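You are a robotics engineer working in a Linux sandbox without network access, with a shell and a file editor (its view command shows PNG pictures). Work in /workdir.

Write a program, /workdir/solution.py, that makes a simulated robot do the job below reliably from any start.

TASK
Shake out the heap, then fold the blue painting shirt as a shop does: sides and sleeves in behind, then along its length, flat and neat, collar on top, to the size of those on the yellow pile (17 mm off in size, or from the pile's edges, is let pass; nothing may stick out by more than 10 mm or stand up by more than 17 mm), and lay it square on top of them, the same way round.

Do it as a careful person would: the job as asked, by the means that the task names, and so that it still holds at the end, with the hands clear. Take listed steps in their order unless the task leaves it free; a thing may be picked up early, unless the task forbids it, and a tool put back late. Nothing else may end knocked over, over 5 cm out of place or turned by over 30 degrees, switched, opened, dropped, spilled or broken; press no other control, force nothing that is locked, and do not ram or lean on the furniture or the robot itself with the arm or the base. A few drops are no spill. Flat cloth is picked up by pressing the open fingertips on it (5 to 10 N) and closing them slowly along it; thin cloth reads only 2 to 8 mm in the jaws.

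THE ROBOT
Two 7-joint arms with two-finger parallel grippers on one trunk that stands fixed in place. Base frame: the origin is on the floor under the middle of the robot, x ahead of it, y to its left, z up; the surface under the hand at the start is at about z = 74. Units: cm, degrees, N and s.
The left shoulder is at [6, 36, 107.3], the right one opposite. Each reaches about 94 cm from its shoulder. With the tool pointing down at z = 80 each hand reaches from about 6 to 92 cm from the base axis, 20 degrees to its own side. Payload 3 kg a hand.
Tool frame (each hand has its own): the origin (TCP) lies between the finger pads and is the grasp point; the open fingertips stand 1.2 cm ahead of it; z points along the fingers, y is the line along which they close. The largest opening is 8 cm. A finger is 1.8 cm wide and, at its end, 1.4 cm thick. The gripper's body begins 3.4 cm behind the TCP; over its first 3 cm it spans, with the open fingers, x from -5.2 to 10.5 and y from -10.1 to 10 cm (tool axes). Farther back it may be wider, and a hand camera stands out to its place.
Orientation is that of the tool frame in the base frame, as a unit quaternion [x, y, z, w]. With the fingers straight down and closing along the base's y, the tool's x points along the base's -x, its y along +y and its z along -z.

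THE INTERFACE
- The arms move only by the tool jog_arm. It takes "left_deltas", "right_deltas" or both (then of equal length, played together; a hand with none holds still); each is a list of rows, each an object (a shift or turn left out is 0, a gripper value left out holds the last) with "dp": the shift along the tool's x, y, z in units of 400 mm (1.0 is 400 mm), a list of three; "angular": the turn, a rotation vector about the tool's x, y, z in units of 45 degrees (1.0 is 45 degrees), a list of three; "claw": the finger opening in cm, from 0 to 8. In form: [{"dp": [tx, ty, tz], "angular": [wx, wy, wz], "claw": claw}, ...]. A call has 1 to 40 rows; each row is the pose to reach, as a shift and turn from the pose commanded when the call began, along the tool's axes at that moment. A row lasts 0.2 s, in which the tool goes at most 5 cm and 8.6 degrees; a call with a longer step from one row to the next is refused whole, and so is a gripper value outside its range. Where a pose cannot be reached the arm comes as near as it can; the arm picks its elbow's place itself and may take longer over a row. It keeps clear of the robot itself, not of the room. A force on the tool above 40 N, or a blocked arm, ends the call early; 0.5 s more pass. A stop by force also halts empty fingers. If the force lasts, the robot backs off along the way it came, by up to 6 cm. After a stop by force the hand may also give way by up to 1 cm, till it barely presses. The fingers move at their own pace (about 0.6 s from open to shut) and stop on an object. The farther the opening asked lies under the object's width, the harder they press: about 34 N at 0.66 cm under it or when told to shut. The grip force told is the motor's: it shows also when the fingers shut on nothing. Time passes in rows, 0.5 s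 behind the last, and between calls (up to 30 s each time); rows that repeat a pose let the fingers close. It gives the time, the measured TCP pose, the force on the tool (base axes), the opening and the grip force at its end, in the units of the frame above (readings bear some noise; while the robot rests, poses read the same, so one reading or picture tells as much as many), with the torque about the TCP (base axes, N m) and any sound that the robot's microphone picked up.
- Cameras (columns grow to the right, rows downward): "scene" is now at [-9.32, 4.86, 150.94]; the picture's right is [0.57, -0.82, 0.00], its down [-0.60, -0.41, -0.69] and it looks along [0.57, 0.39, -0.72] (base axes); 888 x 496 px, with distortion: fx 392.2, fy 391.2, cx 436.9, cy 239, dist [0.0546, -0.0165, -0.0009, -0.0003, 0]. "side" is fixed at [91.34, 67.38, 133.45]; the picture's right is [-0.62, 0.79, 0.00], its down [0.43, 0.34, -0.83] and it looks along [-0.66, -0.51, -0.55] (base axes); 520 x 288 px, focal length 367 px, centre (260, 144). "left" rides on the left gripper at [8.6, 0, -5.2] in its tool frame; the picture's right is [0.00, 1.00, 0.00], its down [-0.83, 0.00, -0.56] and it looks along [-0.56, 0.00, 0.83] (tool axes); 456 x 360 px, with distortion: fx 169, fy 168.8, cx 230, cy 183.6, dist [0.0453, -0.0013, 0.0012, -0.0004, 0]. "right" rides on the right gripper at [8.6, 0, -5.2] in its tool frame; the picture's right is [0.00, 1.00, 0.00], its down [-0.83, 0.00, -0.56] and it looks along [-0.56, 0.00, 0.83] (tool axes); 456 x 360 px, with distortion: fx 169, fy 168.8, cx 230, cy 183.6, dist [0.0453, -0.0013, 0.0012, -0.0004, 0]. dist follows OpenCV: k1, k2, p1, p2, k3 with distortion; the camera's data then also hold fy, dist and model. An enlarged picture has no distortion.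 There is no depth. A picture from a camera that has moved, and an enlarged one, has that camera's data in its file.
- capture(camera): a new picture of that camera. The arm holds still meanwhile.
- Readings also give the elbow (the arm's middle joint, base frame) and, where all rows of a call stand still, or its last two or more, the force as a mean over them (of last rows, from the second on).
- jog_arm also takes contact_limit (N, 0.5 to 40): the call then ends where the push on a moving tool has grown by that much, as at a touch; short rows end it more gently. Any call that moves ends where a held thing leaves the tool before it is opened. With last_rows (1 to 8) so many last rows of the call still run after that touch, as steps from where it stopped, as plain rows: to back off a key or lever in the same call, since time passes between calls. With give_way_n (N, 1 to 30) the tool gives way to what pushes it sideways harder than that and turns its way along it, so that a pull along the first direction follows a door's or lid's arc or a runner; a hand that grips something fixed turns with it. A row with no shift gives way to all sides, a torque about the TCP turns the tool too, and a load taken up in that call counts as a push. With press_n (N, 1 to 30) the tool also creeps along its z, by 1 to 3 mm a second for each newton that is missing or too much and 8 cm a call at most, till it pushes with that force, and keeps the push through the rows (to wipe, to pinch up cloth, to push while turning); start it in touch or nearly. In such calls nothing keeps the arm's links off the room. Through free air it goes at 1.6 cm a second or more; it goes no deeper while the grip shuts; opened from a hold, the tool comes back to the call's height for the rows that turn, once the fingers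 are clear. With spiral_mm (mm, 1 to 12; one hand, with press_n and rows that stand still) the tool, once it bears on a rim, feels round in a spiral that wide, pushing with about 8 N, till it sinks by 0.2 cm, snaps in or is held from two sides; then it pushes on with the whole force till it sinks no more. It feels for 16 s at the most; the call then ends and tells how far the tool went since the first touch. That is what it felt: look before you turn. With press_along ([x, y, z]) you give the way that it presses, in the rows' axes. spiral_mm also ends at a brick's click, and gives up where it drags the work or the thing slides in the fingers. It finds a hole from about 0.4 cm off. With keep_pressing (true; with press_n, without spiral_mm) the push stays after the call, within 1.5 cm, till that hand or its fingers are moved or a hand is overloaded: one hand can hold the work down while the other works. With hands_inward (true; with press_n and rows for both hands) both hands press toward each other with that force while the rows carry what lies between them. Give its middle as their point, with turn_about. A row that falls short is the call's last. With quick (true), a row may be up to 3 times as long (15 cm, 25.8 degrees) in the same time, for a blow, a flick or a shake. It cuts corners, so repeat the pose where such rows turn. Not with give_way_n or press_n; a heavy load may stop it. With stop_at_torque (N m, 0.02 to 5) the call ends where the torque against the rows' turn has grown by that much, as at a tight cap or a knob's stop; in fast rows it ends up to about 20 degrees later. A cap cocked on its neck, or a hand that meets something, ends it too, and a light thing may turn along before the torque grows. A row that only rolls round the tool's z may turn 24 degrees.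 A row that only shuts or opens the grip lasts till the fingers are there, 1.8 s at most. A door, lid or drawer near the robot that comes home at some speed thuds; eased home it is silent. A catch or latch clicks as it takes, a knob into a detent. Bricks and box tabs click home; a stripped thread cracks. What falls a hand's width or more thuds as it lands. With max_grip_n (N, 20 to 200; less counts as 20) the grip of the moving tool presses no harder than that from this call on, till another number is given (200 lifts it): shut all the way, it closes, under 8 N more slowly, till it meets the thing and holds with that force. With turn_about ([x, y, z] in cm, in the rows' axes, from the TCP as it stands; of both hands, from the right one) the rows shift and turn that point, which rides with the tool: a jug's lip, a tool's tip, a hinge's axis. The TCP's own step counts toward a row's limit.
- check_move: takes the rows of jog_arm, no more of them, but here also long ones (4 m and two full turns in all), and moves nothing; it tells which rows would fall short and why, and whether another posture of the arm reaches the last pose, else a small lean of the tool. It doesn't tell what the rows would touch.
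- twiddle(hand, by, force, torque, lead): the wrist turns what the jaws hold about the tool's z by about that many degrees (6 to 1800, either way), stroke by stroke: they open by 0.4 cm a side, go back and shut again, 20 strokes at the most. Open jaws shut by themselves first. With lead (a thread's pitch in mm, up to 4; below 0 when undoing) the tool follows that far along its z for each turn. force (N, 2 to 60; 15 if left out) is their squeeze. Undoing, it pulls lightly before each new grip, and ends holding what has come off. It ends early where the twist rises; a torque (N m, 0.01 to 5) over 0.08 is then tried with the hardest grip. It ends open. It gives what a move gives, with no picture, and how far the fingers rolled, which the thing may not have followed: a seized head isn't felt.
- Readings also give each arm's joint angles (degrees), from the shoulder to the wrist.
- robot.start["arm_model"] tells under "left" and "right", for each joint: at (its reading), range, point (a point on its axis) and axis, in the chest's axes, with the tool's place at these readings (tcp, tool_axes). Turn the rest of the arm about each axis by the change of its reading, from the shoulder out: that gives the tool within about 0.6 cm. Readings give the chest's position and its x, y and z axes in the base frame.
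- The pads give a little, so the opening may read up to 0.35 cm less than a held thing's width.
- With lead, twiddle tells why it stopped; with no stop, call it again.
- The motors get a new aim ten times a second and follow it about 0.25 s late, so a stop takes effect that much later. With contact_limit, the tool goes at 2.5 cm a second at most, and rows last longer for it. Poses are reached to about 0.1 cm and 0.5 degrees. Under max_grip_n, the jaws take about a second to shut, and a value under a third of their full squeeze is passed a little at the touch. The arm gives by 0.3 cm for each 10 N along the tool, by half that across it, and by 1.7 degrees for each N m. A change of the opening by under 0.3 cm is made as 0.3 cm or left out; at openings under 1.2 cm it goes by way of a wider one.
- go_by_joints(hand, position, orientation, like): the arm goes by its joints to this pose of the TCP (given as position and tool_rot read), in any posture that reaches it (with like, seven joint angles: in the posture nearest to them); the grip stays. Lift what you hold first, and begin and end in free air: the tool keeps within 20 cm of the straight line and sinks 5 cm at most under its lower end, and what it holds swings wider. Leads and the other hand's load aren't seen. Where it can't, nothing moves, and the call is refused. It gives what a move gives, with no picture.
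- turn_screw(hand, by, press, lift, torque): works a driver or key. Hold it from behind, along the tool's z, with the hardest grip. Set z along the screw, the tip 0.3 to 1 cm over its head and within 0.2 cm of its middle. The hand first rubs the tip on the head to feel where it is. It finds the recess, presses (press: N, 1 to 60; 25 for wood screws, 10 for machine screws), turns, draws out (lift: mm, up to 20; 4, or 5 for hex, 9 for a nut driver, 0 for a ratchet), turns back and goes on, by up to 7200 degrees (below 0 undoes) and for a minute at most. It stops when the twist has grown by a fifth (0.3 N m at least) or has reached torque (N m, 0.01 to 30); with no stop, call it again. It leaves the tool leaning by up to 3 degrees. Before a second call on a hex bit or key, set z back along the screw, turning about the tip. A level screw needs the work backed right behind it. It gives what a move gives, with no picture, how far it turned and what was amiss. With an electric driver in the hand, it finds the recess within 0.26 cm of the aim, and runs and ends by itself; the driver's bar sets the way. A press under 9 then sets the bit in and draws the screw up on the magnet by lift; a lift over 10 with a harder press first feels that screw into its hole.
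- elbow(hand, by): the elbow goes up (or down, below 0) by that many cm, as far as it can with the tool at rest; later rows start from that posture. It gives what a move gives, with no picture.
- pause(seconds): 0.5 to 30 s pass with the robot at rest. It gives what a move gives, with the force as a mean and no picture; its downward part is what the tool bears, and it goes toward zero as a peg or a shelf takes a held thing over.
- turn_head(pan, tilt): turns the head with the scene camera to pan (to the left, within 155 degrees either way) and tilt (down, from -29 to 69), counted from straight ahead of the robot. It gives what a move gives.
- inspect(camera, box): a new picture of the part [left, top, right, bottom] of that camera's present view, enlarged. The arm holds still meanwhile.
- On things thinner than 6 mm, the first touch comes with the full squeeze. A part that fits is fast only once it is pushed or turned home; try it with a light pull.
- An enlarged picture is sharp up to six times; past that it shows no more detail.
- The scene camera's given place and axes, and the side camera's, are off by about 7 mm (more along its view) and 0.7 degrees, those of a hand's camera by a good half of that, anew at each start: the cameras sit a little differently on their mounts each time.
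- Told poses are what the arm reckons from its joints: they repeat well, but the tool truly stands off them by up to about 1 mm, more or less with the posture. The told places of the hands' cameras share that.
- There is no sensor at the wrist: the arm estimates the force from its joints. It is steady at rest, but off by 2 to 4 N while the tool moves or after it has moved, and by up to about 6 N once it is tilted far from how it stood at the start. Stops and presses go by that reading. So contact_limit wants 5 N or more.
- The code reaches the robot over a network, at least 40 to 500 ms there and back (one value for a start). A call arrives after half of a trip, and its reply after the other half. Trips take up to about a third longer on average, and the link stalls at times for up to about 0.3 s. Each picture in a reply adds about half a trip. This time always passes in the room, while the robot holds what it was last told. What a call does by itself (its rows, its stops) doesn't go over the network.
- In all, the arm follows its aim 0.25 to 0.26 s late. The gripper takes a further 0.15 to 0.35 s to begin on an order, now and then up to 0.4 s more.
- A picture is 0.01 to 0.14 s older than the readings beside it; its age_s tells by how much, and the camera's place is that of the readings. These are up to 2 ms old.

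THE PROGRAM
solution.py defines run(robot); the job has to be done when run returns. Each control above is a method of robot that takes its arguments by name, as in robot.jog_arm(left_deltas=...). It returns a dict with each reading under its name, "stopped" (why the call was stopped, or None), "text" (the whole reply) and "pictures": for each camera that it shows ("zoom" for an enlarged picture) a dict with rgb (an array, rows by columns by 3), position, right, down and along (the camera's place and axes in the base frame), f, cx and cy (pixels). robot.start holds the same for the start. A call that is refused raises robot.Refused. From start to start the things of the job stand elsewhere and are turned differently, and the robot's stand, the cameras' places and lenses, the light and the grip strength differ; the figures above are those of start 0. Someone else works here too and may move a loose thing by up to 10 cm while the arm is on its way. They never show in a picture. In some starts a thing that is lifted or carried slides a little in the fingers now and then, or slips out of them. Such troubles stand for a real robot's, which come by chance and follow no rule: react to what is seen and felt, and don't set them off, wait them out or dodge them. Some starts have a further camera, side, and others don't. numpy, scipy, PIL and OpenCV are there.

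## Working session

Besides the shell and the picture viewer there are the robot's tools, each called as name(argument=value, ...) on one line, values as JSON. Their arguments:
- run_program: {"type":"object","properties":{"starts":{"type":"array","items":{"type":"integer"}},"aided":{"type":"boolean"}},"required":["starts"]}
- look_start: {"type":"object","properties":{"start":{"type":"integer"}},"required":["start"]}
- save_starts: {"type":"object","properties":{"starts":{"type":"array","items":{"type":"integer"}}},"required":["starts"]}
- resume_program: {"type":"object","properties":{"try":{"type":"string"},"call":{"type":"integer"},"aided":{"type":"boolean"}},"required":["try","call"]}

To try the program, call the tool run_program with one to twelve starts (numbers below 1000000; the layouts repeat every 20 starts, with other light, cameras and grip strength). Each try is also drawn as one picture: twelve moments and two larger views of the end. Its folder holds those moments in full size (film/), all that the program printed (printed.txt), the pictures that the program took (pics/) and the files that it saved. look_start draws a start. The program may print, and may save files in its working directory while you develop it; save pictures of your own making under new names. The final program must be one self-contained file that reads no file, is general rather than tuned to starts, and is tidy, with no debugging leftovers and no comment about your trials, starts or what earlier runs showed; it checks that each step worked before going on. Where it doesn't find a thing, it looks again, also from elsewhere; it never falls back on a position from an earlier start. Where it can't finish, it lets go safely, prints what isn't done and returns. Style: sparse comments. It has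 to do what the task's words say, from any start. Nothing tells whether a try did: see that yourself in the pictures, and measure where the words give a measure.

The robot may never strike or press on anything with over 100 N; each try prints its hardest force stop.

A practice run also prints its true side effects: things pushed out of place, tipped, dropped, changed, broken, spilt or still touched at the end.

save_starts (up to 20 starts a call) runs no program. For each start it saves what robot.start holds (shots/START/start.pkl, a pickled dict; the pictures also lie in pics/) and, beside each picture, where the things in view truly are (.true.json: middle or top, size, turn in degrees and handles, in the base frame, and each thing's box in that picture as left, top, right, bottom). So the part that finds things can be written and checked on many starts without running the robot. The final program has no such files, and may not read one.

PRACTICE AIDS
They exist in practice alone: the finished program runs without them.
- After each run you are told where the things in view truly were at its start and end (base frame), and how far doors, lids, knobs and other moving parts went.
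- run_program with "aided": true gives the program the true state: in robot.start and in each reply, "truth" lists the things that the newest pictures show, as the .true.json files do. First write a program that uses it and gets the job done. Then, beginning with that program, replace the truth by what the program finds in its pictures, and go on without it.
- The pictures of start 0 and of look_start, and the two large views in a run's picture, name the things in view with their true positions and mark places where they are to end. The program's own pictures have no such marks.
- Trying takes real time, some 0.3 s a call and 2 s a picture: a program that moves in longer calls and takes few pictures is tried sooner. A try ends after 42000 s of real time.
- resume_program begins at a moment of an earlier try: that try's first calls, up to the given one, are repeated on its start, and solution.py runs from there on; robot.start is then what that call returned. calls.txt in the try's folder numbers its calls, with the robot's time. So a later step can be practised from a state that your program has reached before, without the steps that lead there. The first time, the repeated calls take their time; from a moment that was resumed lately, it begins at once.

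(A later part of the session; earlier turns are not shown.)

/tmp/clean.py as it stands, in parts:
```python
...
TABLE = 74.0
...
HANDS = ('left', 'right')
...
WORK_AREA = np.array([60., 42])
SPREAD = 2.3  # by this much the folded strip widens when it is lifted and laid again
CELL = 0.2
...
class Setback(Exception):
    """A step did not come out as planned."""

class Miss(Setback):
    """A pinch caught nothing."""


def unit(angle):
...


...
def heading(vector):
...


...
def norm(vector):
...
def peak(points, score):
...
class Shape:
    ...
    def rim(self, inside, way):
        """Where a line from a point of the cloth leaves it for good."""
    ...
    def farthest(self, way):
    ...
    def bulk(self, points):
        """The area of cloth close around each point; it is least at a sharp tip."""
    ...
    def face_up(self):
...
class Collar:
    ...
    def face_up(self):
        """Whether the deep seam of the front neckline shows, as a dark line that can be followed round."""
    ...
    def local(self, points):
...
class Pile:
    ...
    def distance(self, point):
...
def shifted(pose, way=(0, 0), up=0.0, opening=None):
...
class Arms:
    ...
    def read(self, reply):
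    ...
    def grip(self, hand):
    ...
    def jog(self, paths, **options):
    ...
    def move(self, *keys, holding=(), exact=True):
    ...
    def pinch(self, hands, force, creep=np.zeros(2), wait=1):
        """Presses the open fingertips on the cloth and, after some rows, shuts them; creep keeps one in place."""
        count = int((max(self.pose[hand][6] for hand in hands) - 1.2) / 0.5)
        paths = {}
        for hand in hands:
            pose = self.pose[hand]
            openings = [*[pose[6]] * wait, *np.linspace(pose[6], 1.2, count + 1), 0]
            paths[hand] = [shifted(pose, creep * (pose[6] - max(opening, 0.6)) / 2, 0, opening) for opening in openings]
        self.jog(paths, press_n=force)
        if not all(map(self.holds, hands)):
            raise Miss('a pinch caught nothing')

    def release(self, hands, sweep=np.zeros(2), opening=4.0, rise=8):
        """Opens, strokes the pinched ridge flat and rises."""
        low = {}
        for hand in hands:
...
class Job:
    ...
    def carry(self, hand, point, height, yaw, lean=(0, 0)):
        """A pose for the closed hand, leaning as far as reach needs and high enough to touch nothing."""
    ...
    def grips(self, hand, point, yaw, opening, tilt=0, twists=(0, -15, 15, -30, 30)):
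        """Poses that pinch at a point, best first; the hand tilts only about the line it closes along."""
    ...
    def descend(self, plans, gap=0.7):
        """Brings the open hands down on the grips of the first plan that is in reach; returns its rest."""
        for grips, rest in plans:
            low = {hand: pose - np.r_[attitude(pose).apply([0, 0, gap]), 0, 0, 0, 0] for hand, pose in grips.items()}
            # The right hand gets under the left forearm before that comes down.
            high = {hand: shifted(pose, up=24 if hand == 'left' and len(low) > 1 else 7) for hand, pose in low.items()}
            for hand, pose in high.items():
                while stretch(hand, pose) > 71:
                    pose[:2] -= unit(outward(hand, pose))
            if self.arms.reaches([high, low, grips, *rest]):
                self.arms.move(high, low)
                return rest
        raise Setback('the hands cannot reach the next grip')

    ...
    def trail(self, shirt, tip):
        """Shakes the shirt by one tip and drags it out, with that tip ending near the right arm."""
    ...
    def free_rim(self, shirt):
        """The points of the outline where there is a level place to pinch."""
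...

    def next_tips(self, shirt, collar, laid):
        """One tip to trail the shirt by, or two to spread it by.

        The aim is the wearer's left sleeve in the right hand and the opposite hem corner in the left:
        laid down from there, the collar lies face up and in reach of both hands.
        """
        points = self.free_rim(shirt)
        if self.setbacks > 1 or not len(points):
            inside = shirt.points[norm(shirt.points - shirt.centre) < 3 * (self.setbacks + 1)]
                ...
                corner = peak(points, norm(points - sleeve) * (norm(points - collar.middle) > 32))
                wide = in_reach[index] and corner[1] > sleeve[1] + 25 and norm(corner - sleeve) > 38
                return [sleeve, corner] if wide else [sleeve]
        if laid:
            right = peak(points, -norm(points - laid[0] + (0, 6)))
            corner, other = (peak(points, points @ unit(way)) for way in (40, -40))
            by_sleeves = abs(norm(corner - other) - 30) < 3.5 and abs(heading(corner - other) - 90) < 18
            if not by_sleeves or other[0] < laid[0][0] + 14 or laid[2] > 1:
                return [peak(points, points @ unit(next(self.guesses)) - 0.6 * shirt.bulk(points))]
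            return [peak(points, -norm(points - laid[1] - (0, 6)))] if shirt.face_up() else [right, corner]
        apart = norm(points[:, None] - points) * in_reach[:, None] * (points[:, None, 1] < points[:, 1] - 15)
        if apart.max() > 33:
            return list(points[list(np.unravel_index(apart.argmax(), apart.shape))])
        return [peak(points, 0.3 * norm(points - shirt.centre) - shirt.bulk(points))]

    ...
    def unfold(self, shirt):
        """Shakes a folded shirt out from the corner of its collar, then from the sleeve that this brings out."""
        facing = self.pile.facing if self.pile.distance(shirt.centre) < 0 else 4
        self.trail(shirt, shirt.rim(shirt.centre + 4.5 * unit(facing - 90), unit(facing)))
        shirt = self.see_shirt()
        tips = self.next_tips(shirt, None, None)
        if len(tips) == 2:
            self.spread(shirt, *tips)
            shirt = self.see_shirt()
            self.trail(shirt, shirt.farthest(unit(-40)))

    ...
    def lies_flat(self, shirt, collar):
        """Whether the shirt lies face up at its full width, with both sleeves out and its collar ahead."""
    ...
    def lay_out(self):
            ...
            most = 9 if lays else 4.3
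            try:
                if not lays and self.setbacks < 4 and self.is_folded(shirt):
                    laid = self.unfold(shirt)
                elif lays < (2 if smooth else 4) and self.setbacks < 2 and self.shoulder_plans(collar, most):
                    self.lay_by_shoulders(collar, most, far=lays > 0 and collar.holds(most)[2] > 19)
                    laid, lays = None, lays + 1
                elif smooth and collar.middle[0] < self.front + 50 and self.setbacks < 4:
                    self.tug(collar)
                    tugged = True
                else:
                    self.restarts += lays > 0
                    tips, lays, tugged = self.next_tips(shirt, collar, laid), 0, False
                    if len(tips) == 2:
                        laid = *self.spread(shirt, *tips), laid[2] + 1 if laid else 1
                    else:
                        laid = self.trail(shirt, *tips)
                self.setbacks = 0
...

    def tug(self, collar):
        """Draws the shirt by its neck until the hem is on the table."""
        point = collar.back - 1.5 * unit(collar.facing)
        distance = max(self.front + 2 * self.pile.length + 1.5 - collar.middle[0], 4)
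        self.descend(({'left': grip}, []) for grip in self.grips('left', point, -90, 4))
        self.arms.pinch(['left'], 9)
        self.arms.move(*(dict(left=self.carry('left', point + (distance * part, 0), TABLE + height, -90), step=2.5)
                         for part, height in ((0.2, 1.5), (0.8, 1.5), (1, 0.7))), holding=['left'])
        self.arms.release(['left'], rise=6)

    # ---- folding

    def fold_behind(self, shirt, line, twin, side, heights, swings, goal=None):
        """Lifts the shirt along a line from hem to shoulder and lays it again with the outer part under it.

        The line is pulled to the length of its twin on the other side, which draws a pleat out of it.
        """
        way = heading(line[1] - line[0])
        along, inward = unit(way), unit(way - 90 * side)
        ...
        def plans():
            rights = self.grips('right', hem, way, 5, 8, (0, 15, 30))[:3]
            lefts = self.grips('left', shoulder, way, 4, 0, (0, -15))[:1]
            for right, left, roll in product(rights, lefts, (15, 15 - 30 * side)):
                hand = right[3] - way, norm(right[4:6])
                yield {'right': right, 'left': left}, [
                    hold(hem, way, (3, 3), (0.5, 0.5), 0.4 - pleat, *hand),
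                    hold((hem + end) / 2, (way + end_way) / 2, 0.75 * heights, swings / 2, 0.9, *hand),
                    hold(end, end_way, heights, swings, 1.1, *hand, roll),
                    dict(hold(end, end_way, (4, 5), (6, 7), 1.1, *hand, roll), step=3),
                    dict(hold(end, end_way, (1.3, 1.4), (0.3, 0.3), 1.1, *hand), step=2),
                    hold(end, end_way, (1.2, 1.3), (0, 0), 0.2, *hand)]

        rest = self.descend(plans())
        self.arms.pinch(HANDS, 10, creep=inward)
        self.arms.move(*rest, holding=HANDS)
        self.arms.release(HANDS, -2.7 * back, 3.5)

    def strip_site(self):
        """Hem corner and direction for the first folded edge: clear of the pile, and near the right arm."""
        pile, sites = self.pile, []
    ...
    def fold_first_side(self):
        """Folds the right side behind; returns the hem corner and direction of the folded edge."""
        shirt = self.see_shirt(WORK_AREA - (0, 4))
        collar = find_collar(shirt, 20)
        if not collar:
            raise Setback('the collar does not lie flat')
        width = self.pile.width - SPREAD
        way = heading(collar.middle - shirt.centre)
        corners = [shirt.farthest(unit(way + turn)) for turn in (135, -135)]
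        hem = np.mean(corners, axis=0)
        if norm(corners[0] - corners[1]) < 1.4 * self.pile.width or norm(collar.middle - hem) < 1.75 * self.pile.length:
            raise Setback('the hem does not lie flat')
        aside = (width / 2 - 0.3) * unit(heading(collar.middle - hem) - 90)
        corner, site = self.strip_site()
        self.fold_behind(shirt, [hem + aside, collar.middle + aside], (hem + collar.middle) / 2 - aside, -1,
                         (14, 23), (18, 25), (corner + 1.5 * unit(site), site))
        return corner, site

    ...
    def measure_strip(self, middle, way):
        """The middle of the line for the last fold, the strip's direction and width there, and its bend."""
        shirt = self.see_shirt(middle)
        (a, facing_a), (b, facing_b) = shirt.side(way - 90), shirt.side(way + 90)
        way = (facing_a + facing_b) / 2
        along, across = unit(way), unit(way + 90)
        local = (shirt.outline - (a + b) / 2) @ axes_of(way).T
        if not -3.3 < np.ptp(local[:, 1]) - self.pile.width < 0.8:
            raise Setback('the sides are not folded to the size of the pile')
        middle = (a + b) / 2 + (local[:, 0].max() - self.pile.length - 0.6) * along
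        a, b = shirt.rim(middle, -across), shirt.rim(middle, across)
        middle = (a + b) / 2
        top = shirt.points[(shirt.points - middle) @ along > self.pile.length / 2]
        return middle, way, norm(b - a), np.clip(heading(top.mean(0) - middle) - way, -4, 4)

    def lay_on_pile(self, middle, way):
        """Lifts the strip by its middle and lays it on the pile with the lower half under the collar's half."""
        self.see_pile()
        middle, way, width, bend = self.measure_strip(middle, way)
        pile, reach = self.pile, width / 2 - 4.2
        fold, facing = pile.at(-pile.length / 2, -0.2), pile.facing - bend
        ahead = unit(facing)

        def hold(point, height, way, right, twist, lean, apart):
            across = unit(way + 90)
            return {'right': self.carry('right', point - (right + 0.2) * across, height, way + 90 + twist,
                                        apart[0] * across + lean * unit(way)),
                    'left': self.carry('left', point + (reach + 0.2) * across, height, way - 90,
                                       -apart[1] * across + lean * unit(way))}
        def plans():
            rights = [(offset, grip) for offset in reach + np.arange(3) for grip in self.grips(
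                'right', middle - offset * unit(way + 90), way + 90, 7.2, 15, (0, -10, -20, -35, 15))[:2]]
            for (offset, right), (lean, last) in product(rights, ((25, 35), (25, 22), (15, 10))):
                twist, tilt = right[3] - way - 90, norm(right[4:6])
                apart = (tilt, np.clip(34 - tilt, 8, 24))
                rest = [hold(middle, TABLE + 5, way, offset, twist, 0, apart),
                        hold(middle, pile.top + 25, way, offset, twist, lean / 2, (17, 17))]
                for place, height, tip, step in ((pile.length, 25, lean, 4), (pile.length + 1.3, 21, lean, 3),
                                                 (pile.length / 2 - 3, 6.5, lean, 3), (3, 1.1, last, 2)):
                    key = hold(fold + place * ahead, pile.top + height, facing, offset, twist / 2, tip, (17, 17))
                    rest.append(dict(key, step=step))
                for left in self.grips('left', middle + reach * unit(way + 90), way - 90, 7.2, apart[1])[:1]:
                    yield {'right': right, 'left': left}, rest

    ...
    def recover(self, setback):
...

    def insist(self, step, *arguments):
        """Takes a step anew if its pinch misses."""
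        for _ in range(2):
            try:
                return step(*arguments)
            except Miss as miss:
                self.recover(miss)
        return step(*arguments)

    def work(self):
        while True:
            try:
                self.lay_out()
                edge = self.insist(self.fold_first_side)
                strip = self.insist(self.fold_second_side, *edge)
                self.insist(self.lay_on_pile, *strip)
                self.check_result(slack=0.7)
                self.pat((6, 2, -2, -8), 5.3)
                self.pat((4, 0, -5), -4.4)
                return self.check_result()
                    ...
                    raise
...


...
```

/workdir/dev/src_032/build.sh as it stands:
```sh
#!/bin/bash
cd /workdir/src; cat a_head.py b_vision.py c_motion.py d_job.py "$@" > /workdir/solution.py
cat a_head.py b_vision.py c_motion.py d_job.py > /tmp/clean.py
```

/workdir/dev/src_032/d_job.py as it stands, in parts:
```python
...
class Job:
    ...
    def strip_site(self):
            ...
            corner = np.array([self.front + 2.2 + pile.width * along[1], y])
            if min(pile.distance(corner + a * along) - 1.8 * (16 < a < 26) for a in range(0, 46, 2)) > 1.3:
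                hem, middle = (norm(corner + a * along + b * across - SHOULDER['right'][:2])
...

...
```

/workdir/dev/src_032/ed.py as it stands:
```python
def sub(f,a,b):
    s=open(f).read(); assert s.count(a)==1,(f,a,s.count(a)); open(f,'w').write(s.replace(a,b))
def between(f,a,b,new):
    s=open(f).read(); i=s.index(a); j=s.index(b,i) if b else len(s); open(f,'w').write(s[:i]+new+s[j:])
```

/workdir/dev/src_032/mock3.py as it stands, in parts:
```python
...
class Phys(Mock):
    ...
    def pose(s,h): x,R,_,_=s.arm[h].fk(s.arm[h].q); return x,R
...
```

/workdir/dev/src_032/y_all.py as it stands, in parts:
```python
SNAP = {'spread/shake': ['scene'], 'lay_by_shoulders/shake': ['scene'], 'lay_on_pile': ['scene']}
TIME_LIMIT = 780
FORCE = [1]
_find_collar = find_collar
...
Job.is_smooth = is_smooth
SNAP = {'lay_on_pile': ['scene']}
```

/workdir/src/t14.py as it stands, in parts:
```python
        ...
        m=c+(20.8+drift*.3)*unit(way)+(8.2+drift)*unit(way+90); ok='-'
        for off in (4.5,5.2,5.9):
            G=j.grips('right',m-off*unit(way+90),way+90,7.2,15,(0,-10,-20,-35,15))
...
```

```bash
cd /workdir/src; cat > /tmp/e1.py <<'E'
from ed import *
sub('a_head.py','SPREAD = 2.3','SPREAD = 2.05')
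sub('a_head.py','''class Miss(Setback):
    """A pinch caught nothing."""''','''class OutOfReach(Setback):
    """No planned grip can be taken."""''')
sub('c_motion.py','''        self.jog(paths, press_n=force)
        if not all(map(self.holds, hands)):
            raise Miss('a pinch caught nothing')
''','''        self.jog(paths, press_n=force)
        # A row that falls short ends the call before the jaws are shut.
        ajar = [hand for hand in hands if self.grip(hand) > 1.1]
        for hand in ajar:
            self.pose[hand][6] = self.grip(hand)
        self.move({hand: shifted(self.pose[hand], opening=0) for hand in ajar}, holding=hands)
''')
d='d_job.py'
sub(d,"raise Setback('the hands cannot reach the next grip')","raise OutOfReach('the hands cannot reach the next grip')")
sub(d,'''    def next_tips(self''','''    def sharp_tip(self, shirt, way):
        points = self.free_rim(shirt)
        return peak(points, points @ unit(way) - 0.6 * shirt.bulk(points)) if len(points) else shirt.centre

    def next_tips(self''')
sub(d,"return [peak(points, points @ unit(next(self.guesses)) - 0.6 * shirt.bulk(points))]","return [self.sharp_tip(shirt, next(self.guesses))]")
sub(d,"self.trail(shirt, shirt.farthest(unit(-40)))","self.trail(shirt, self.sharp_tip(shirt, -22))")
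sub(d,'''                    self.tug(collar)
''','''                    distance = max(self.front + 2 * self.pile.length + 1.5 - collar.middle[0], 4)
                    self.tug('left', collar.back - 1.5 * unit(collar.facing), distance * unit(0))
''')
between(d,'    def tug(self, collar):','    # ---- folding','''    def tug(self, hand, point, shift):
        """Draws the cloth along the table by one point."""
        yaw = -90 if hand == 'left' else 90
        self.descend(({hand: grip}, []) for grip in self.grips(hand, point, yaw, 4))
        self.arms.pinch([hand], 9)
        self.arms.move(*({hand: self.carry(hand, point + part * shift, TABLE + height, yaw), 'step': 2.5}
                         for part, height in ((0.2, 1.5), (0.8, 1.5), (1, 0.7))), holding=[hand])
        self.arms.release([hand], rise=6)

''')
sub(d,'''            rights = self.grips('right', hem, way, 5, 8, (0, 15, 30))[:3]
''','''            creep = 2.2 * inward * (side < 0)
            rights = [shifted(grip, -creep) for grip in self.grips('right', hem + creep, way, 5, 8, (0, 15, 30))[:3]]
''')
sub(d,"if min(pile.distance(corner + a * along) - 1.8 * (16 < a < 26) for a in range(0, 46, 2)) > 1.3:",
      "# The hand that lets go of the shoulder needs more room than the cloth.\n            if all(pile.distance(corner + a * along) > (4.4 if 38 <= a <= 42 else 1.5) for a in range(0, 46, 2)):")
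sub(d,'''        if not -3.3 < np.ptp(local[:, 1]) - self.pile.width < 0.8:
''','''        length, width = np.ptp(local, axis=0)
        if not -3.3 < width - self.pile.width < 0.8 or length < 1.45 * self.pile.length or not shirt.face_up():
''')
sub(d,'''        return middle, way, norm(b - a), np.clip(heading(top.mean(0) - middle) - way, -4, 4)''',
'''        bend = np.clip(heading(top.mean(0) - middle) - way, -4, 4)
        return middle, shirt.rim(middle, -along), way, norm(b - a), bend''')
sub(d,'''"""The middle of the line for the last fold, the strip's direction and width there, and its bend."""''',
'''"""The middles of the line for the last fold and of the hem; the strip's direction, width and bend."""''')
sub(d,'''        middle, way, width, bend = self.measure_strip(middle, way)
        pile, reach = self.pile, width / 2 - 4.2
''','''        middle, hem, way, width, bend = self.measure_strip(middle, way)
        pile, reach = self.pile, max(width / 2 - 4, 4.5)
''')
sub(d,"for offset in reach + np.arange(3) for grip","for offset in (reach, reach + 0.8) for grip")
sub(d,'''        rest = self.descend(plans())
        self.arms.pinch(HANDS, 10)
''','''        try:
            rest = self.descend(plans())
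        except OutOfReach:
            self.tug('right', hem + max(2, self.front + 4 - hem[0]) * unit(way), -5.5 * unit(way))
            raise
        self.arms.pinch(HANDS, 10)
''')
between(d,'    def insist(self','    def work(self)','''    def insist(self, step, *arguments):
        """Takes a step up to three times; each begins with a look at whether the shirt lies ready for it."""
        for _ in range(2):
            try:
                return step(*arguments)
            except Setback as setback:
                self.recover(setback)
        return step(*arguments)

''')
sub(d,'''        if not collar:
            raise Setback('the collar does not lie flat')
''','''        if not self.lies_flat(shirt, collar):
            raise Setback('the shirt does not lie flat')
''')
E
PYTHONPATH=. python3 /tmp/e1.py; sed -i 's/^FORCE = \[1\]/FORCE = []/; s/^TIME_LIMIT = 780/TIME_LIMIT = 600/' y_all.py; ./build.sh z_dev.py y_all.py; grep -n Miss /tmp/clean.py; sed -i 's/(4.5,5.2,5.9)/(4.5,5.3)/' t14.py; python3 t14.py
```

```text
0 [59.2 10.1] 23.0 [37.5 23.2] 2 -            -            4.5/-35/18   4.5/-35/18   5.3/-35/18  
1 [68.3  8.8] 4.0 [38.1 20.8] 4 4.5/-35/15   4.5/-35/15   4.5/-35/15   4.5/-35/16   4.5/0/23    
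2 [56.6  4. ] -31.0 [36.8 20. ] 0 4.5/0/7      4.5/0/7      4.5/15/15    4.5/15/16    4.5/0/15    
3 [64.2  7.7] -2.0 [37.5 20. ] 2 4.5/0/7      4.5/0/7      4.5/-35/7    5.3/-35/7    -           
4 [51.2  3.4] 3.0 [36.8 20. ] 0 4.5/0/7      4.5/0/14     4.5/0/15     4.5/0/15     4.5/0/15    
5 [63.9  7.5] 3.0 [37.5 20.2] 2 4.5/-10/7    4.5/0/7      5.3/-10/7    4.5/-35/15   4.5/-35/15  
6 [51.2  1.7] -11.0 [36.8 20. ] 0 4.5/0/15     4.5/0/15     4.5/0/15     4.5/0/15     4.5/0/15    
7 [61.8 -0.9] 6.0 [36.8 20. ] 0 4.5/0/15     4.5/0/15     4.5/0/15     4.5/0/15     4.5/0/15    
8 [58.3  9.6] -17.0 [36.8 23.2] 0 5.3/-10/6    -            -            -            -           
9 [68.7  7.2] -16.0 [36.8 20.5] 0 4.5/0/7      4.5/0/7      4.5/-10/15   4.5/-10/15   4.5/-10/15  
10 [62.6  5.8] 5.0 [36.8 20. ] 0 4.5/0/7      4.5/0/7      4.5/0/7      4.5/-20/14   4.5/0/15    
11 [64.4  0.3] 3.0 [36.8 20. ] 0 4.5/0/15     4.5/0/15     4.5/0/15     4.5/0/15     4.5/0/15    
12 [51.5  1.3] -7.0 [36.8 20. ] 0 4.5/0/15     4.5/0/15     4.5/0/15     4.5/0/15     4.5/0/15    
13 [66.2  7.1] -27.0 [36.8 21.8] 0 4.5/-10/6    4.5/-20/14   4.5/-20/14   4.5/-20/14   4.5/-20/17  
14 [62.4  2.3] -1.0 [36.8 20. ] 0 4.5/0/15     4.5/0/15     4.5/0/15     4.5/0/15     4.5/0/15    
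15 [63.7  7.3] 13.0 [37.5 20.5] 2 4.5/-10/7    4.5/-10/7    4.5/-35/15   4.5/-20/14   4.5/0/21    
16 [57.8  6.7] -3.0 [36.8 20. ] 0 4.5/0/7      4.5/0/7      4.5/0/7      4.5/-20/7    4.5/-35/15  
17 [62.8  8.9] 23.0 [37.5 21.8] 2 4.5/-35/15   4.5/-35/15   4.5/-35/15   4.5/-20/17   4.5/-10/23  
18 [61.  8.] -11.0 [36.8 20.8] 0 4.5/0/7      4.5/-10/6    4.5/-10/6    5.3/-10/6    -           
19 [64.8  0.6] -11.0 [36.8 20. ] 0 4.5/0/15     4.5/0/15     4.5/0/15     4.5/0/15     4.5/0/15    
```

```bash
cd /workdir/src; sed -n 80,120p mock3.py; nproc; (time timeout 550 python3 mock3.py w 8 0) 2>&1 | cut -c1-400 | tail -40
```

```text
            c=m.c; k=np.argsort(np.linalg.norm(c.V[c.T].mean(1)-(0,-4),axis=1))[:8]; X=c.x[c.T[k]]
            return bool(np.cross(X[:,1]-X[:,0],X[:,2]-X[:,0])[:,2].sum()>0 and np.linalg.norm(X.mean((0,1))[:2]-col.middle)<8)
        import functools; cp=functools.cached_property(face); cp.__set_name__(g['Collar'],'face_up'); g['Collar'].face_up=cp
        g['Job'].is_smooth=lambda j,s,c:m.rng.random()<.8
        if 'f' in fl:
            def stop(*a,**k): raise Done
            g['Job'].fold_behind=stop
        with contextlib.redirect_stdout(sys.stdout if 'v' in fl else out):
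            try: g['run'](m)
            except Done: print('flat')
            except Exception: print(traceback.format_exc())
        print('== seed',k,'time',round(m.t),' '.join(a if isinstance(a,str) else f'{a[0]}{a[1]}'.replace(' ','') for a in m.acts).replace('|','\n   ' if 'l' in fl else '|')); T.append(round(m.t))
        print('   ',out.getvalue().replace('Trying again, as ','').replace('\n',' / ')[:1500])
        if 'w' in fl: [print('   ',w[:200]) for w in m.warn[:12]]
        for j,(im,t) in enumerate(m.ims[:16]): ims.append(im); labs.append(f'{k}:{j} t={t}')
        sys.stdout.flush()
    print('times',T,'mean',np.mean(T))
    if 'p' in fl: montage(ims[:56],7,labels=labs,out='/workdir/dev/m%s.jpg'%sys.argv[2])
2
== seed 8 time 1125 |0 l[15,-38] trail |1 l[-22,-11] r[15,-37] spread |2 l[23,-13] trail |3 l[-15,-41] r[22,-11] spread |4 l[-11,-4] r[7,-3] lay_by_shoulders |5 l[-11,-4] r[11,-4] lay_by_shoulders |6 l[0,-2] tug |7 |8 l[7,-3] r[6,-42] fold_behind |9 l[-8,-5] r[-8,-42] fold_behind |10 r[-1,-42] tug lay_on_pile |11 l[-9,-24] r[7,-23] lay_on_pile |12 |13 |14 |15 |16 |17 |18 l[6,-3] trail |19 |20 l[-1
    the hands cannot reach the next grip. / the folded shirt does not match the pile. / the hands cannot reach the next grip. / the right hand has no hold of the cloth. / the folded shirt does not match the pile. / the hands cannot reach the next grip. / Not done: the folded shirt does not match the pile. / 
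    check fold_behind {} gap -3.6
    SHORT insist/fold_second_side/fold_behind/release {'right': (0.5, 0.4, 2, [76.0, 84.0, -15.0, 30.0, -5.0, 54.0, 64.0])}
    GAP insist/fold_second_side/fold_behind/release -2.2
    GAP insist/fold_second_side/fold_behind -1.7
    GAP insist/fold_second_side/fold_behind/release -0.7
    check trail {'left': (0.1, 9.7, 5, [78.0, 79.0, -71.0, 88.0, 78.0, 71.0, 119.0])} gap 13.7
    check fold_behind {} gap -4.0
    GAP insist/fold_second_side/fold_behind/release -2.5

real	9m10.022s
user	8m52.813s
sys	0m3.800s
```

```bash
cd /workdir/src; sed -i "s/^SNAP = {'lay_on_pile': \['scene'\]}/SNAP = {}/" y_all.py; ./build.sh z_dev.py y_all.py; mkdir -p ../dev/src_033; cp a_head.py b_vision.py c_motion.py d_job.py ../dev/src_033; python3 -c "import ast;ast.parse(open('/workdir/solution.py').read())"; awk 'length>120' /tmp/clean.py
```

```text
(no output)
```

run_program(starts=[68,60,41,58])

```text
start 68: the program ran to its end; ended at 236 s after 82 calls; force stops 0; side effects: none; picture: runs/033_start68/film.png
truly, at the start (base frame, cm): blue painting shirt middle [58.4, 40.3, 77.0], its own corners (two of the hem, then the upper outer ends) [[51.3, 39.5, 74.2], [56.8, 40.1, 74.1], [62.0, 30.1, 74.1], [52.4, 47.8, 74.1]], the middle of its top edge [67.0, 37.6, 74.4], 20% lying open; folded yellow painting shirt middle [58.3, 9.6, 77.1], turned -107.0 degrees; folded yellow painting shirt middle [59.3, 9.7, 75.0], turned -110.0 degrees; brown paint pan middle [67.0, -19.5, 74.7], turned -92.0 degrees; teal paint pan middle [60.5, -19.5, 74.7], turned -86.0 degrees; purple paint pan middle [73.5, -19.5, 74.7], turned -89.0 degrees; orange paint pan middle [54.0, -19.5, 74.7], turned -89.0 degrees; yellow paint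 pan middle [67.0, -24.7, 74.7], turned -90.0 degrees; pink paint pan middle [60.5, -24.7, 74.7], turned -93.0 degrees; green paint pan middle [73.5, -24.7, 74.7], turned -87.0 degrees; beige paint pan middle [54.0, -24.7, 74.7], turned -87.0 degrees; black paint pan middle [67.0, -29.9, 74.7], turned -88.0 degrees; grey paint pan middle [60.5, -29.9, 74.7], turned -91.0 degrees; red paint pan middle [73.5, -29.9, 74.7], turned -94.0 degrees; blue paint pan middle [54.0, -29.9, 74.7], turned -94.0 degrees
truly, at the end (base frame, cm): blue painting shirt middle [57.2, 10.3, 79.9], its own corners (two of the hem, then the upper outer ends) [[62.3, 14.2, 79.5], [59.9, 1.0, 79.7], [62.6, 10.9, 79.7], [65.5, 6.2, 78.5]], the middle of its top edge [69.3, 7.3, 78.3], 28% lying open; grey paint pan middle [60.5, -29.9, 74.7], turned -91.0 degrees; pink paint pan middle [60.5, -24.7, 74.7], turned -93.0 degrees; blue paint pan middle [54.0, -29.9, 74.7], turned -94.0 degrees; beige paint pan middle [54.0, -24.7, 74.7], turned -87.0 degrees; black paint pan middle [67.0, -29.9, 74.7], turned -88.0 degrees; yellow paint pan middle [67.0, -24.7, 74.7], turned -90.0 degrees; teal paint pan middle [60.5, -19.5, 74.7], turned -86.0 degrees; orange paint pan middle [54.0, -19.5, 74.7], turned -89.0 degrees; brown paint pan middle [67.0, -19.5, 74.7], turned -92.0 degrees; folded yellow painting shirt middle [58.3, 9.6, 77.1], turned -107.0 degrees; red paint pan middle [73.5, -29.9, 74.7], turned -94.0 degrees; green paint pan middle [73.5, -24.7, 74.7], turned -87.0 degrees; folded yellow painting shirt middle [59.3, 9.7, 75.0], turned -110.0 degrees; purple paint pan middle [73.5, -19.5, 74.7], turned -89.0 degrees; keeper bar middle [54.0, -47.5, 75.3], turned -90.0 degrees
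,37.2,75.6] w0.34 F[-1,2,12] q[3,-24,43] 
#62 t=188.6 r=2342 fold_second_side/fold_behind | l [76.8,39.7,75.9] w0.34 F[2,0,0] q[-10,12,43] | r [38.4,37.7,75.9] w0.34 F[1,-1,2] q[4,-23,46] 
#63 t=191.1 r=2403 fold_second_side/fold_behind/release | l [76.8,42.4,83.8] w3.54 F[1,0,-1] q[-13,12,49] | r [38.3,40.4,83.8] w3.54 F[-1,-1,0] q[-1,-15,57] 
#64 t=195.9 r=2416 lay_on_pile/see_pile/look | l [64.7,9.9,102.4] w8.00 F[0,1,-1] q[-4,9,88] | r [60.0,-28.0,100.0] w7.97 F[-1,-2,2] q[-11,1,51] 
  #65 inspect left lay_on_pile/see_pile/look
#66 t=198.3 r=2425 lay_on_pile/measure_strip/see_shirt/look | l [64.6,31.4,114.4] w8.00 F[-1,0,-1] q[-11,4,100] | r [60.0,-28.0,100.0] w7.97 F[0,-1,1] q[-11,1,52] 
  #67 inspect left lay_on_pile/measure_strip/see_shirt/look
#69 t=204.6 r=2475 lay_on_pile/descend | l [57.5,37.6,76.3] w7.20 F[1,2,1] q[-6,51,35] | r [57.4,27.5,76.2] w7.18 F[0,-3,2] q[4,-4,53] 
#70 t=215.6 r=2768 lay_on_pile/pinch | l [57.7,37.2,75.9] w0.68 F[-1,1,12] q[-5,52,34] | r [57.6,27.9,75.7] w0.70 F[-2,1,10] q[4,-4,53] 
#71 t=219.4 r=2876 lay_on_pile | l [69.8,11.4,104.4] w0.64 F[0,-2,0] q[3,29,31] | r [67.3,1.9,104.2] w0.68 F[-1,0,2] q[-3,-15,26] 
#72 t=223.0 r=2979 lay_on_pile | l [51.0,16.9,81.0] w0.64 F[0,-1,2] q[-27,136,24] | r [48.3,7.5,81.1] w0.68 F[-2,0,1] q[-51,-28,-9] 
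#73 t=224.6 r=3010 lay_on_pile | l [47.2,18.0,90.0] w3.04 F[1,0,-1] q[-40,127,12] | r [44.4,8.6,90.0] w2.98 F[0,-2,1] q[-61,-30,1] 
#74 t=230.0 r=3019 final_check/check_result/look | l [64.6,9.8,102.3] w7.96 F[-1,1,0] q[-22,17,88] | r [59.9,-28.0,100.2] w7.98 F[0,-1,-1] q[-52,6,52] 
  #75 inspect left final_check/check_result/look
   beyond [[0.6, 0.4], [-0.1, 0.3]] step 2.2
#76 t=231.4 r=3024 final_check/check_result/look | l [64.6,9.8,102.3] w7.96 F[-1,1,0] q[-22,17,88] | r [59.9,-28.0,100.0] w7.98 F[0,-2,0] q[-52,7,52] 
  #77 inspect left final_check/check_result/look
Not done: a layer sticks out of the folded shirt.
#78 t=232.7 r=3027  | l [64.6,9.8,102.3] w7.96 F[-1,1,0] q[-22,17,88] | r [60.0,-28.0,100.0] w7.98 F[0,-2,0] q[-52,7,52] 
front 34.79999999999996 err [-0.02104931 -0.4009293 ] pile [58.13792112  9.79628481] -16.767517 22.720407651061294 19.987967812525486 77.98
#79 t=233.9 r=3030 stereo | l [66.0,3.8,102.7] w7.96 F[1,1,0] q[-20,18,89] | r [60.0,-28.0,100.0] w7.98 F[0,-1,-1] q[-52,7,51] 
  #80 inspect left stereo
#81 t=235.4 r=3034 stereo | l [66.1,15.8,102.8] w7.96 F[2,-1,-1] q[-26,15,83] | r [60.0,-28.0,100.0] w7.98 F[0,-1,-2] q[-52,7,51] 
  #82 inspect left stereo

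start 60: the program ran to its end; ended at 498 s after 146 calls; force stops 0; side effects: none; picture: runs/033_start60/film.png
truly, at the start (base frame, cm): blue painting shirt middle [56.6, 37.7, 77.0], its own corners (two of the hem, then the upper outer ends) [[63.7, 38.5, 74.2], [58.2, 37.9, 74.1], [53.0, 47.9, 74.1], [62.6, 30.2, 74.1]], the middle of its top edge [48.0, 40.4, 74.4], 20% lying open; folded yellow painting shirt middle [59.2, 10.1, 77.1], turned -67.0 degrees; folded yellow painting shirt middle [60.0, 10.8, 75.0], turned -70.0 degrees; teal paint pan middle [60.5, -19.5, 74.7], turned -86.0 degrees; orange paint pan middle [54.0, -19.5, 74.7], turned -89.0 degrees; brown paint pan middle [67.0, -19.5, 74.7], turned -92.0 degrees; purple paint pan middle [73.5, -19.5, 74.7], turned -89.0 degrees; pink paint pan middle [60.5, -24.7, 74.7], turned -93.0 degrees; beige paint pan middle [54.0, -24.7, 74.7], turned -87.0 degrees; yellow paint pan middle [67.0, -24.7, 74.7], turned -90.0 degrees; green paint pan middle [73.5, -24.7, 74.7], turned -87.0 degrees; grey paint pan middle [60.5, -29.9, 74.7], turned -91.0 degrees; blue paint pan middle [54.0, -29.9, 74.7], turned -94.0 degrees; black paint pan middle [67.0, -29.9, 74.7], turned -88.0 degrees
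truly, at the end (base frame, cm): blue painting shirt middle [57.4, 9.9, 79.3], its own corners (two of the hem, then the upper outer ends) [[61.3, 13.2, 78.8], [63.7, 8.6, 78.6], [60.8, 16.6, 78.3], [67.3, 8.3, 78.9]], the middle of its top edge [69.5, 14.9, 78.2], 29% lying open; grey paint pan middle [60.5, -29.9, 74.7], turned -91.0 degrees; pink paint pan middle [60.5, -24.7, 74.7], turned -93.0 degrees; blue paint pan middle [54.0, -29.9, 74.7], turned -94.0 degrees; beige paint pan middle [54.0, -24.7, 74.7], turned -87.0 degrees; black paint pan middle [67.0, -29.9, 74.7], turned -88.0 degrees; yellow paint pan middle [67.0, -24.7, 74.7], turned -90.0 degrees; teal paint pan middle [60.5, -19.5, 74.7], turned -86.0 degrees; orange paint pan middle [54.0, -19.5, 74.7], turned -89.0 degrees; folded yellow painting shirt middle [59.2, 10.1, 77.1], turned -67.0 degrees; brown paint pan middle [67.0, -19.5, 74.7], turned -92.0 degrees; red paint pan middle [73.5, -29.9, 74.7], turned -94.0 degrees; green paint pan middle [73.5, -24.7, 74.7], turned -87.0 degrees; folded yellow painting shirt middle [60.0, 10.8, 75.0], turned -70.0 degrees; purple paint pan middle [73.5, -19.5, 74.7], turned -89.0 degrees; keeper bar middle [54.0, -47.5, 75.3], turned -90.0 degrees
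68.0,18.5,104.5] w0.89 F[2,2,1] q[2,-5,18] | r [71.8,9.4,104.2] w0.81 F[0,0,-2] q[23,-2,36] 
#127 t=453.1 r=6043 lay_on_pile | l [49.1,10.9,81.0] w0.89 F[1,0,2] q[-50,-4,-28] | r [52.8,1.6,81.1] w0.81 F[0,2,0] q[19,1,-27] 
#128 t=455.0 r=6086 lay_on_pile | l [45.3,9.2,90.0] w2.96 F[0,0,1] q[-74,4,-15] | r [49.0,0.1,90.0] w3.03 F[0,-1,-1] q[24,-1,-21] 
#129 t=459.7 r=6094 final_check/check_result/look | l [65.6,10.1,102.2] w7.99 F[1,2,0] q[-53,36,96] | r [60.0,-28.0,100.0] w7.99 F[1,0,-1] q[64,-10,52] 
#130 t=462.4 r=6098 go_by_joints | l [65.6,10.1,102.3] w7.99 F[1,0,0] q[-53,36,96] | r [60.0,-28.0,100.0] w7.99 F[0,0,-1] q[8,-1,52] 
  #131 inspect left final_check/check_result/look
   beyond [[0.3, -0.3], [1.5, -0.9]] step 0.6
#132 t=464.6 r=6102 final_check/check_result/look | l [65.7,10.0,102.3] w7.99 F[2,0,-1] q[-52,36,97] | r [60.1,-28.0,100.0] w7.99 F[0,1,-2] q[8,-1,51] 
  #133 inspect left final_check/check_result/look
#134 t=474.5 r=6213 pat/pat | l [66.8,7.4,80.2] w3.00 F[0,0,4] q[-49,52,54] | r [60.0,-28.0,100.0] w7.99 F[0,0,-1] q[9,-1,51] 
#135 t=475.8 r=6235 pat/pat | l [66.7,7.5,83.9] w3.00 F[0,1,0] q[-51,50,56] | r [60.0,-28.0,100.0] w7.99 F[0,0,-1] q[9,-1,51] 
#136 t=478.3 r=6240 pat/check_result/look | l [65.6,9.9,102.4] w7.99 F[-1,0,-2] q[-52,35,96] | r [60.0,-28.0,100.0] w7.99 F[1,-1,1] q[9,-1,51] 
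  #137 inspect left pat/check_result/look
   beyond [[0.6, -0.1], [1.1, -1.1]] step 0.4
#138 t=486.9 r=6335 pat/pat | l [61.1,15.6,84.0] w3.03 F[0,0,-1] q[-55,50,48] | r [60.0,-28.0,100.0] w7.99 F[-1,1,1] q[8,-1,51] 
#139 t=489.5 r=6341 final_check/check_result/look | l [65.7,10.0,102.3] w7.99 F[1,2,-1] q[-52,36,96] | r [60.0,-28.0,100.0] w7.99 F[0,3,0] q[9,-1,52] 
  #140 inspect left final_check/check_result/look
   beyond [[0.5, 0.0], [1.0, -1.1]] step 0.3
#141 t=491.6 r=6346 final_check/check_result/look | l [65.6,10.0,102.2] w7.99 F[1,3,-1] q[-52,36,96] | r [60.0,-28.1,100.0] w7.99 F[1,2,0] q[8,-1,52] 
  #142 inspect left final_check/check_result/look
   beyond: accepted
The folded shirt lies on the pile.
front 34.599999999999966 err [0.0168875  0.00931897] pile [59.18801338  9.98684216] 22.719559 23.277119176425884 19.511241889345897 78.0
#143 t=494.1 r=6351 stereo | l [67.1,4.0,102.8] w7.99 F[1,1,0] q[-51,39,97] | r [60.0,-27.9,100.0] w7.99 F[1,0,0] q[9,-1,51] 
  #144 inspect left stereo
#145 t=497.1 r=6357 stereo | l [67.2,15.8,102.7] w7.99 F[1,3,0] q[-57,34,90] | r [60.1,-28.1,99.9] w7.99 F[0,-1,0] q[8,-1,51] 
  #146 inspect left stereo

start 41: the program ran to its end; ended at 295 s after 91 calls; force stops 0; side effects: none; picture: runs/033_start41/film.png
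truly, at the start (base frame, cm): blue painting shirt middle [58.4, 40.3, 77.0], its own corners (two of the hem, then the upper outer ends) [[51.3, 39.5, 74.2], [56.8, 40.1, 74.1], [62.0, 30.1, 74.1], [52.4, 47.8, 74.1]], the middle of its top edge [67.0, 37.6, 74.4], 20% lying open; folded yellow painting shirt middle [68.3, 8.8, 77.1], turned -86.0 degrees; folded yellow painting shirt middle [69.5, 9.4, 75.0], turned -89.0 degrees; teal paint pan middle [60.5, -19.5, 74.7], turned -86.0 degrees; brown paint pan middle [67.0, -19.5, 74.7], turned -92.0 degrees; orange paint pan middle [54.0, -19.5, 74.7], turned -89.0 degrees; purple paint pan middle [73.5, -19.5, 74.7], turned -89.0 degrees; pink paint pan middle [60.5, -24.7, 74.7], turned -93.0 degrees
truly, at the end (base frame, cm): blue painting shirt middle [60.1, 34.6, 74.6], its own corners (two of the hem, then the upper outer ends) [[36.8, 45.7, 75.1], [38.5, 24.9, 74.1], [72.1, 36.8, 74.1], [65.5, 44.1, 75.6]], the middle of its top edge [79.7, 33.3, 74.3], 71% lying open; grey paint pan middle [60.5, -29.9, 74.7], turned -91.0 degrees; pink paint pan middle [60.5, -24.7, 74.7], turned -93.0 degrees; blue paint pan middle [54.0, -29.9, 74.7], turned -94.0 degrees; beige paint pan middle [54.0, -24.7, 74.7], turned -87.0 degrees; black paint pan middle [67.0, -29.9, 74.7], turned -88.0 degrees; yellow paint pan middle [67.0, -24.7, 74.7], turned -90.0 degrees; teal paint pan middle [60.5, -19.5, 74.7], turned -86.0 degrees; orange paint pan middle [54.0, -19.5, 74.7], turned -89.0 degrees; brown paint pan middle [67.0, -19.5, 74.7], turned -92.0 degrees; red paint pan middle [73.5, -29.9, 74.7], turned -94.0 degrees; green paint pan middle [73.5, -24.7, 74.7], turned -87.0 degrees; purple paint pan middle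 [73.5, -19.5, 74.7], turned -89.0 degrees; keeper bar middle [54.0, -47.5, 75.3], turned -90.0 degrees; walnut palette block middle [66.5, -47.5, 75.9], turned -90.0 degrees; bar rest middle [54.0, -47.5, 74.4], turned -90.0 degrees
[60.2,-28.1,99.9] w8.00 F[1,0,-1] q[9,-1,52] 
#74 t=261.3 r=3423 tug | l [79.2,34.4,75.4] w0.26 F[0,-3,3] q[-11,13,47] | r [60.2,-28.1,99.9] w8.00 F[-1,0,-1] q[9,-1,52] 
#75 t=263.5 r=3470 tug/release | l [79.1,34.4,81.3] w3.97 F[1,-3,-2] q[-13,14,51] | r [60.2,-28.1,99.9] w8.00 F[1,2,0] q[9,-1,52] 
#76 t=267.6 r=3484 see_shirt/look | l [66.4,37.9,114.4] w7.97 F[0,-1,0] q[-31,10,102] | r [60.0,-28.0,99.9] w8.00 F[1,0,0] q[9,-1,51] 
  #77 inspect left see_shirt/look
   area 1263 spots 13 collar 5.6 loose (np.float64(5.6), True, [8.5, 8.5], [81.0, 34.0], -7)
#78 t=269.6 r=3490 fold_first_side/see_shirt/look | l [66.5,38.0,114.2] w7.97 F[0,-2,0] q[-31,10,103] | r [59.9,-28.1,100.0] w8.00 F[0,2,0] q[9,-1,52] 
  #79 inspect left fold_first_side/see_shirt/look
   area 1262 spots 13 collar 5.1 loose (np.float64(5.1), True, [8.5, 8.5], [81.0, 34.0], -8)
#81 t=275.6 r=3511 fold_first_side/fold_behind/descend | l [75.7,25.9,76.3] w3.97 F[0,-2,-1] q[-20,23,44] | r [39.2,28.4,76.2] w4.99 F[0,2,1] q[12,-26,42] 
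#82 t=278.4 r=3555 fold_first_side/fold_behind/pinch | l [76.0,27.4,75.4] w0.26 F[2,-6,9] q[-19,23,42] | r [39.6,30.7,75.6] w0.32 F[3,-4,11] q[11,-25,45] 
#83 t=283.6 r=3641 fold_first_side/fold_behind | l [77.5,25.6,75.9] w0.26 F[0,-2,0] q[-20,24,47] | r [38.9,23.2,76.0] w0.32 F[0,3,1] q[12,-27,34] 
#84 t=285.9 r=3675 fold_first_side/fold_behind/release | l [77.8,23.0,83.8] w3.54 F[0,-2,-2] q[-21,21,54] | r [39.1,20.4,84.0] w3.51 F[2,-1,-1] q[14,-24,37] 
#85 t=289.0 r=3682 fold_second_side/see_shirt/look | l [66.3,34.6,114.4] w8.00 F[1,-3,-1] q[-28,10,102] | r [59.9,-28.0,100.1] w8.00 F[1,1,1] q[6,0,52] 
  #86 inspect left fold_second_side/see_shirt/look
Trying again, as the first side is not folded in.
#87 t=290.9 r=3688 fold_second_side/see_shirt/look | l [66.3,34.5,114.2] w8.00 F[0,-3,1] q[-28,9,102] | r [60.0,-28.0,99.9] w8.00 F[-1,-1,2] q[6,0,51] 
  #88 inspect left fold_second_side/see_shirt/look
Trying again, as the first side is not folded in.
#89 t=292.8 r=3693 fold_second_side/see_shirt/look | l [66.3,34.6,114.2] w8.00 F[0,-2,0] q[-28,10,103] | r [60.0,-28.0,100.0] w8.00 F[1,0,1] q[6,-1,52] 
  #90 inspect left fold_second_side/see_shirt/look
Not done: the first side is not folded in.
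#91 t=294.5 r=3698  | l [66.3,34.6,114.3] w8.00 F[-1,-2,0] q[-28,10,103] | r [60.0,-28.0,100.0] w8.00 F[1,-1,2] q[6,-1,52] 
front 34.19999999999996 err [0.13989984 0.16280659] pile [68.23177787  8.84563687] 4.041092 23.236858951592197 19.620432442875398 77.78999999999999

start 58: the program ran to its end; ended at 307 s after 101 calls; force stops 0; side effects: none; picture: runs/033_start58/film.png
truly, at the start (base frame, cm): blue painting shirt middle [56.6, 37.8, 77.0], its own corners (two of the hem, then the upper outer ends) [[63.7, 38.6, 74.2], [58.2, 37.9, 74.1], [53.0, 47.9, 74.1], [62.6, 30.2, 74.1]], the middle of its top edge [48.0, 40.4, 74.4], 20% lying open; folded yellow painting shirt middle [61.0, 8.0, 77.1], turned -101.0 degrees; folded yellow painting shirt middle [62.0, 7.8, 75.0], turned -103.0 degrees; orange paint pan middle [54.0, -19.5, 74.7], turned -89.0 degrees; teal paint pan middle [60.5, -19.5, 74.7], turned -86.0 degrees; beige paint pan middle [54.0, -24.7, 74.7], turned -87.0 degrees; brown paint pan middle [67.0, -19.5, 74.7], turned -92.0 degrees; pink paint pan middle [60.5, -24.7, 74.7], turned -93.0 degrees
truly, at the end (base frame, cm): blue painting shirt middle [60.2, 8.6, 79.4], its own corners (two of the hem, then the upper outer ends) [[70.4, 13.4, 78.7], [66.5, 5.9, 78.5], [64.9, 9.9, 78.5], [64.6, 2.5, 80.2]], the middle of its top edge [71.1, 6.0, 78.3], 28% lying open; grey paint pan middle [60.5, -29.9, 74.7], turned -91.0 degrees; pink paint pan middle [60.5, -24.7, 74.7], turned -93.0 degrees; blue paint pan middle [54.0, -29.9, 74.7], turned -94.0 degrees; beige paint pan middle [54.0, -24.7, 74.7], turned -87.0 degrees; black paint pan middle [67.0, -29.9, 74.7], turned -88.0 degrees; yellow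 paint pan middle [67.0, -24.7, 74.7], turned -90.0 degrees; teal paint pan middle [60.5, -19.5, 74.7], turned -86.0 degrees; orange paint pan middle [54.0, -19.5, 74.7], turned -89.0 degrees; folded yellow painting shirt middle [61.0, 8.0, 77.1], turned -101.0 degrees; brown paint pan middle [67.0, -19.5, 74.7], turned -92.0 degrees; red paint pan middle [73.5, -29.9, 74.7], turned -94.0 degrees; green paint pan middle [73.5, -24.7, 74.7], turned -87.0 degrees; folded yellow painting shirt middle [62.0, 7.8, 75.0], turned -103.0 degrees; purple paint pan middle [73.5, -19.5, 74.7], turned -89.0 degrees; keeper bar middle [54.0, -47.5, 75.3], turned -90.0 degrees
.4,75.8] w0.66 F[-2,0,12] q[3,47,31] | r [57.7,24.0,75.7] w0.73 F[-1,-1,10] q[16,-13,48] 
#82 t=267.5 r=3447 lay_on_pile | l [72.8,10.2,104.3] w0.63 F[-3,-3,1] q[9,20,30] | r [70.6,0.4,104.2] w0.66 F[1,1,-1] q[10,-17,27] 
#83 t=273.0 r=3588 lay_on_pile | l [53.1,14.6,81.0] w0.63 F[0,-2,2] q[62,-138,25] | r [50.9,5.0,81.2] w0.66 F[1,2,-1] q[-52,-33,-16] 
#84 t=274.6 r=3624 lay_on_pile | l [49.2,15.6,89.9] w3.04 F[-1,2,0] q[76,-124,19] | r [46.9,5.8,90.1] w3.04 F[0,0,0] q[-62,-35,-6] 
#85 t=279.6 r=3634 final_check/check_result/look | l [67.3,8.1,102.4] w7.99 F[-1,-2,1] q[54,-26,95] | r [60.0,-28.0,100.0] w7.99 F[-1,1,0] q[-37,4,52] 
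  #86 inspect left final_check/check_result/look
   beyond [[-0.1, -0.5], [0.2, 0.4]] step 0.4
#87 t=280.9 r=3638 final_check/check_result/look | l [67.2,8.3,102.3] w7.99 F[-1,-1,1] q[53,-26,96] | r [59.9,-27.9,100.0] w7.99 F[-1,1,0] q[-37,4,52] 
  #88 inspect left final_check/check_result/look
#89 t=290.0 r=3791 pat/pat | l [65.9,1.8,80.3] w2.97 F[1,0,5] q[45,-48,53] | r [59.9,-28.0,100.0] w7.99 F[-1,0,0] q[-36,4,52] 
#90 t=290.8 r=3808 pat/pat | l [65.7,2.0,83.9] w2.97 F[1,0,0] q[48,-46,56] | r [60.0,-28.0,100.0] w7.99 F[-1,0,0] q[-36,4,52] 
#91 t=292.8 r=3814 pat/check_result/look | l [67.3,8.2,102.3] w7.99 F[1,-3,1] q[53,-26,95] | r [60.0,-27.9,100.0] w7.99 F[-1,0,0] q[-36,4,52] 
  #92 inspect left pat/check_result/look
   beyond [[0.2, -0.3], [-0.1, 0.1]] step 0.3
#93 t=300.2 r=3944 pat/pat | l [65.5,12.0,84.1] w3.04 F[1,1,2] q[49,-45,51] | r [60.0,-28.0,100.0] w7.99 F[0,2,0] q[-36,4,52] 
#94 t=302.3 r=3950 final_check/check_result/look | l [67.4,8.2,102.3] w7.99 F[0,-2,-1] q[53,-26,95] | r [60.0,-28.0,100.0] w7.99 F[-1,0,1] q[-36,4,51] 
  #95 inspect left final_check/check_result/look
   beyond [[0.2, -0.2], [-0.0, -0.0]] step 0.3
#96 t=303.6 r=3955 final_check/check_result/look | l [67.4,8.2,102.2] w7.99 F[0,-2,0] q[53,-26,95] | r [60.0,-28.0,100.0] w7.99 F[0,0,1] q[-36,4,51] 
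  #97 inspect left final_check/check_result/look
   beyond: accepted
The folded shirt lies on the pile.
front 34.599999999999966 err [ 0.33829389 -0.01058055] pile [60.86096563  8.23298667] -10.764954 23.010299576419612 19.163799251146557 78.0
#98 t=305.3 r=3960 stereo | l [68.8,2.3,102.8] w7.99 F[0,-1,0] q[49,-29,97] | r [60.0,-28.0,100.0] w7.99 F[0,0,0] q[-36,4,52] 
  #99 inspect left stereo
#100 t=307.0 r=3965 stereo | l [68.8,14.1,102.7] w7.99 F[-2,-2,0] q[54,-27,90] | r [60.0,-28.0,100.0] w7.99 F[-2,1,2] q[-36,4,52] 
  #101 inspect left stereo
```

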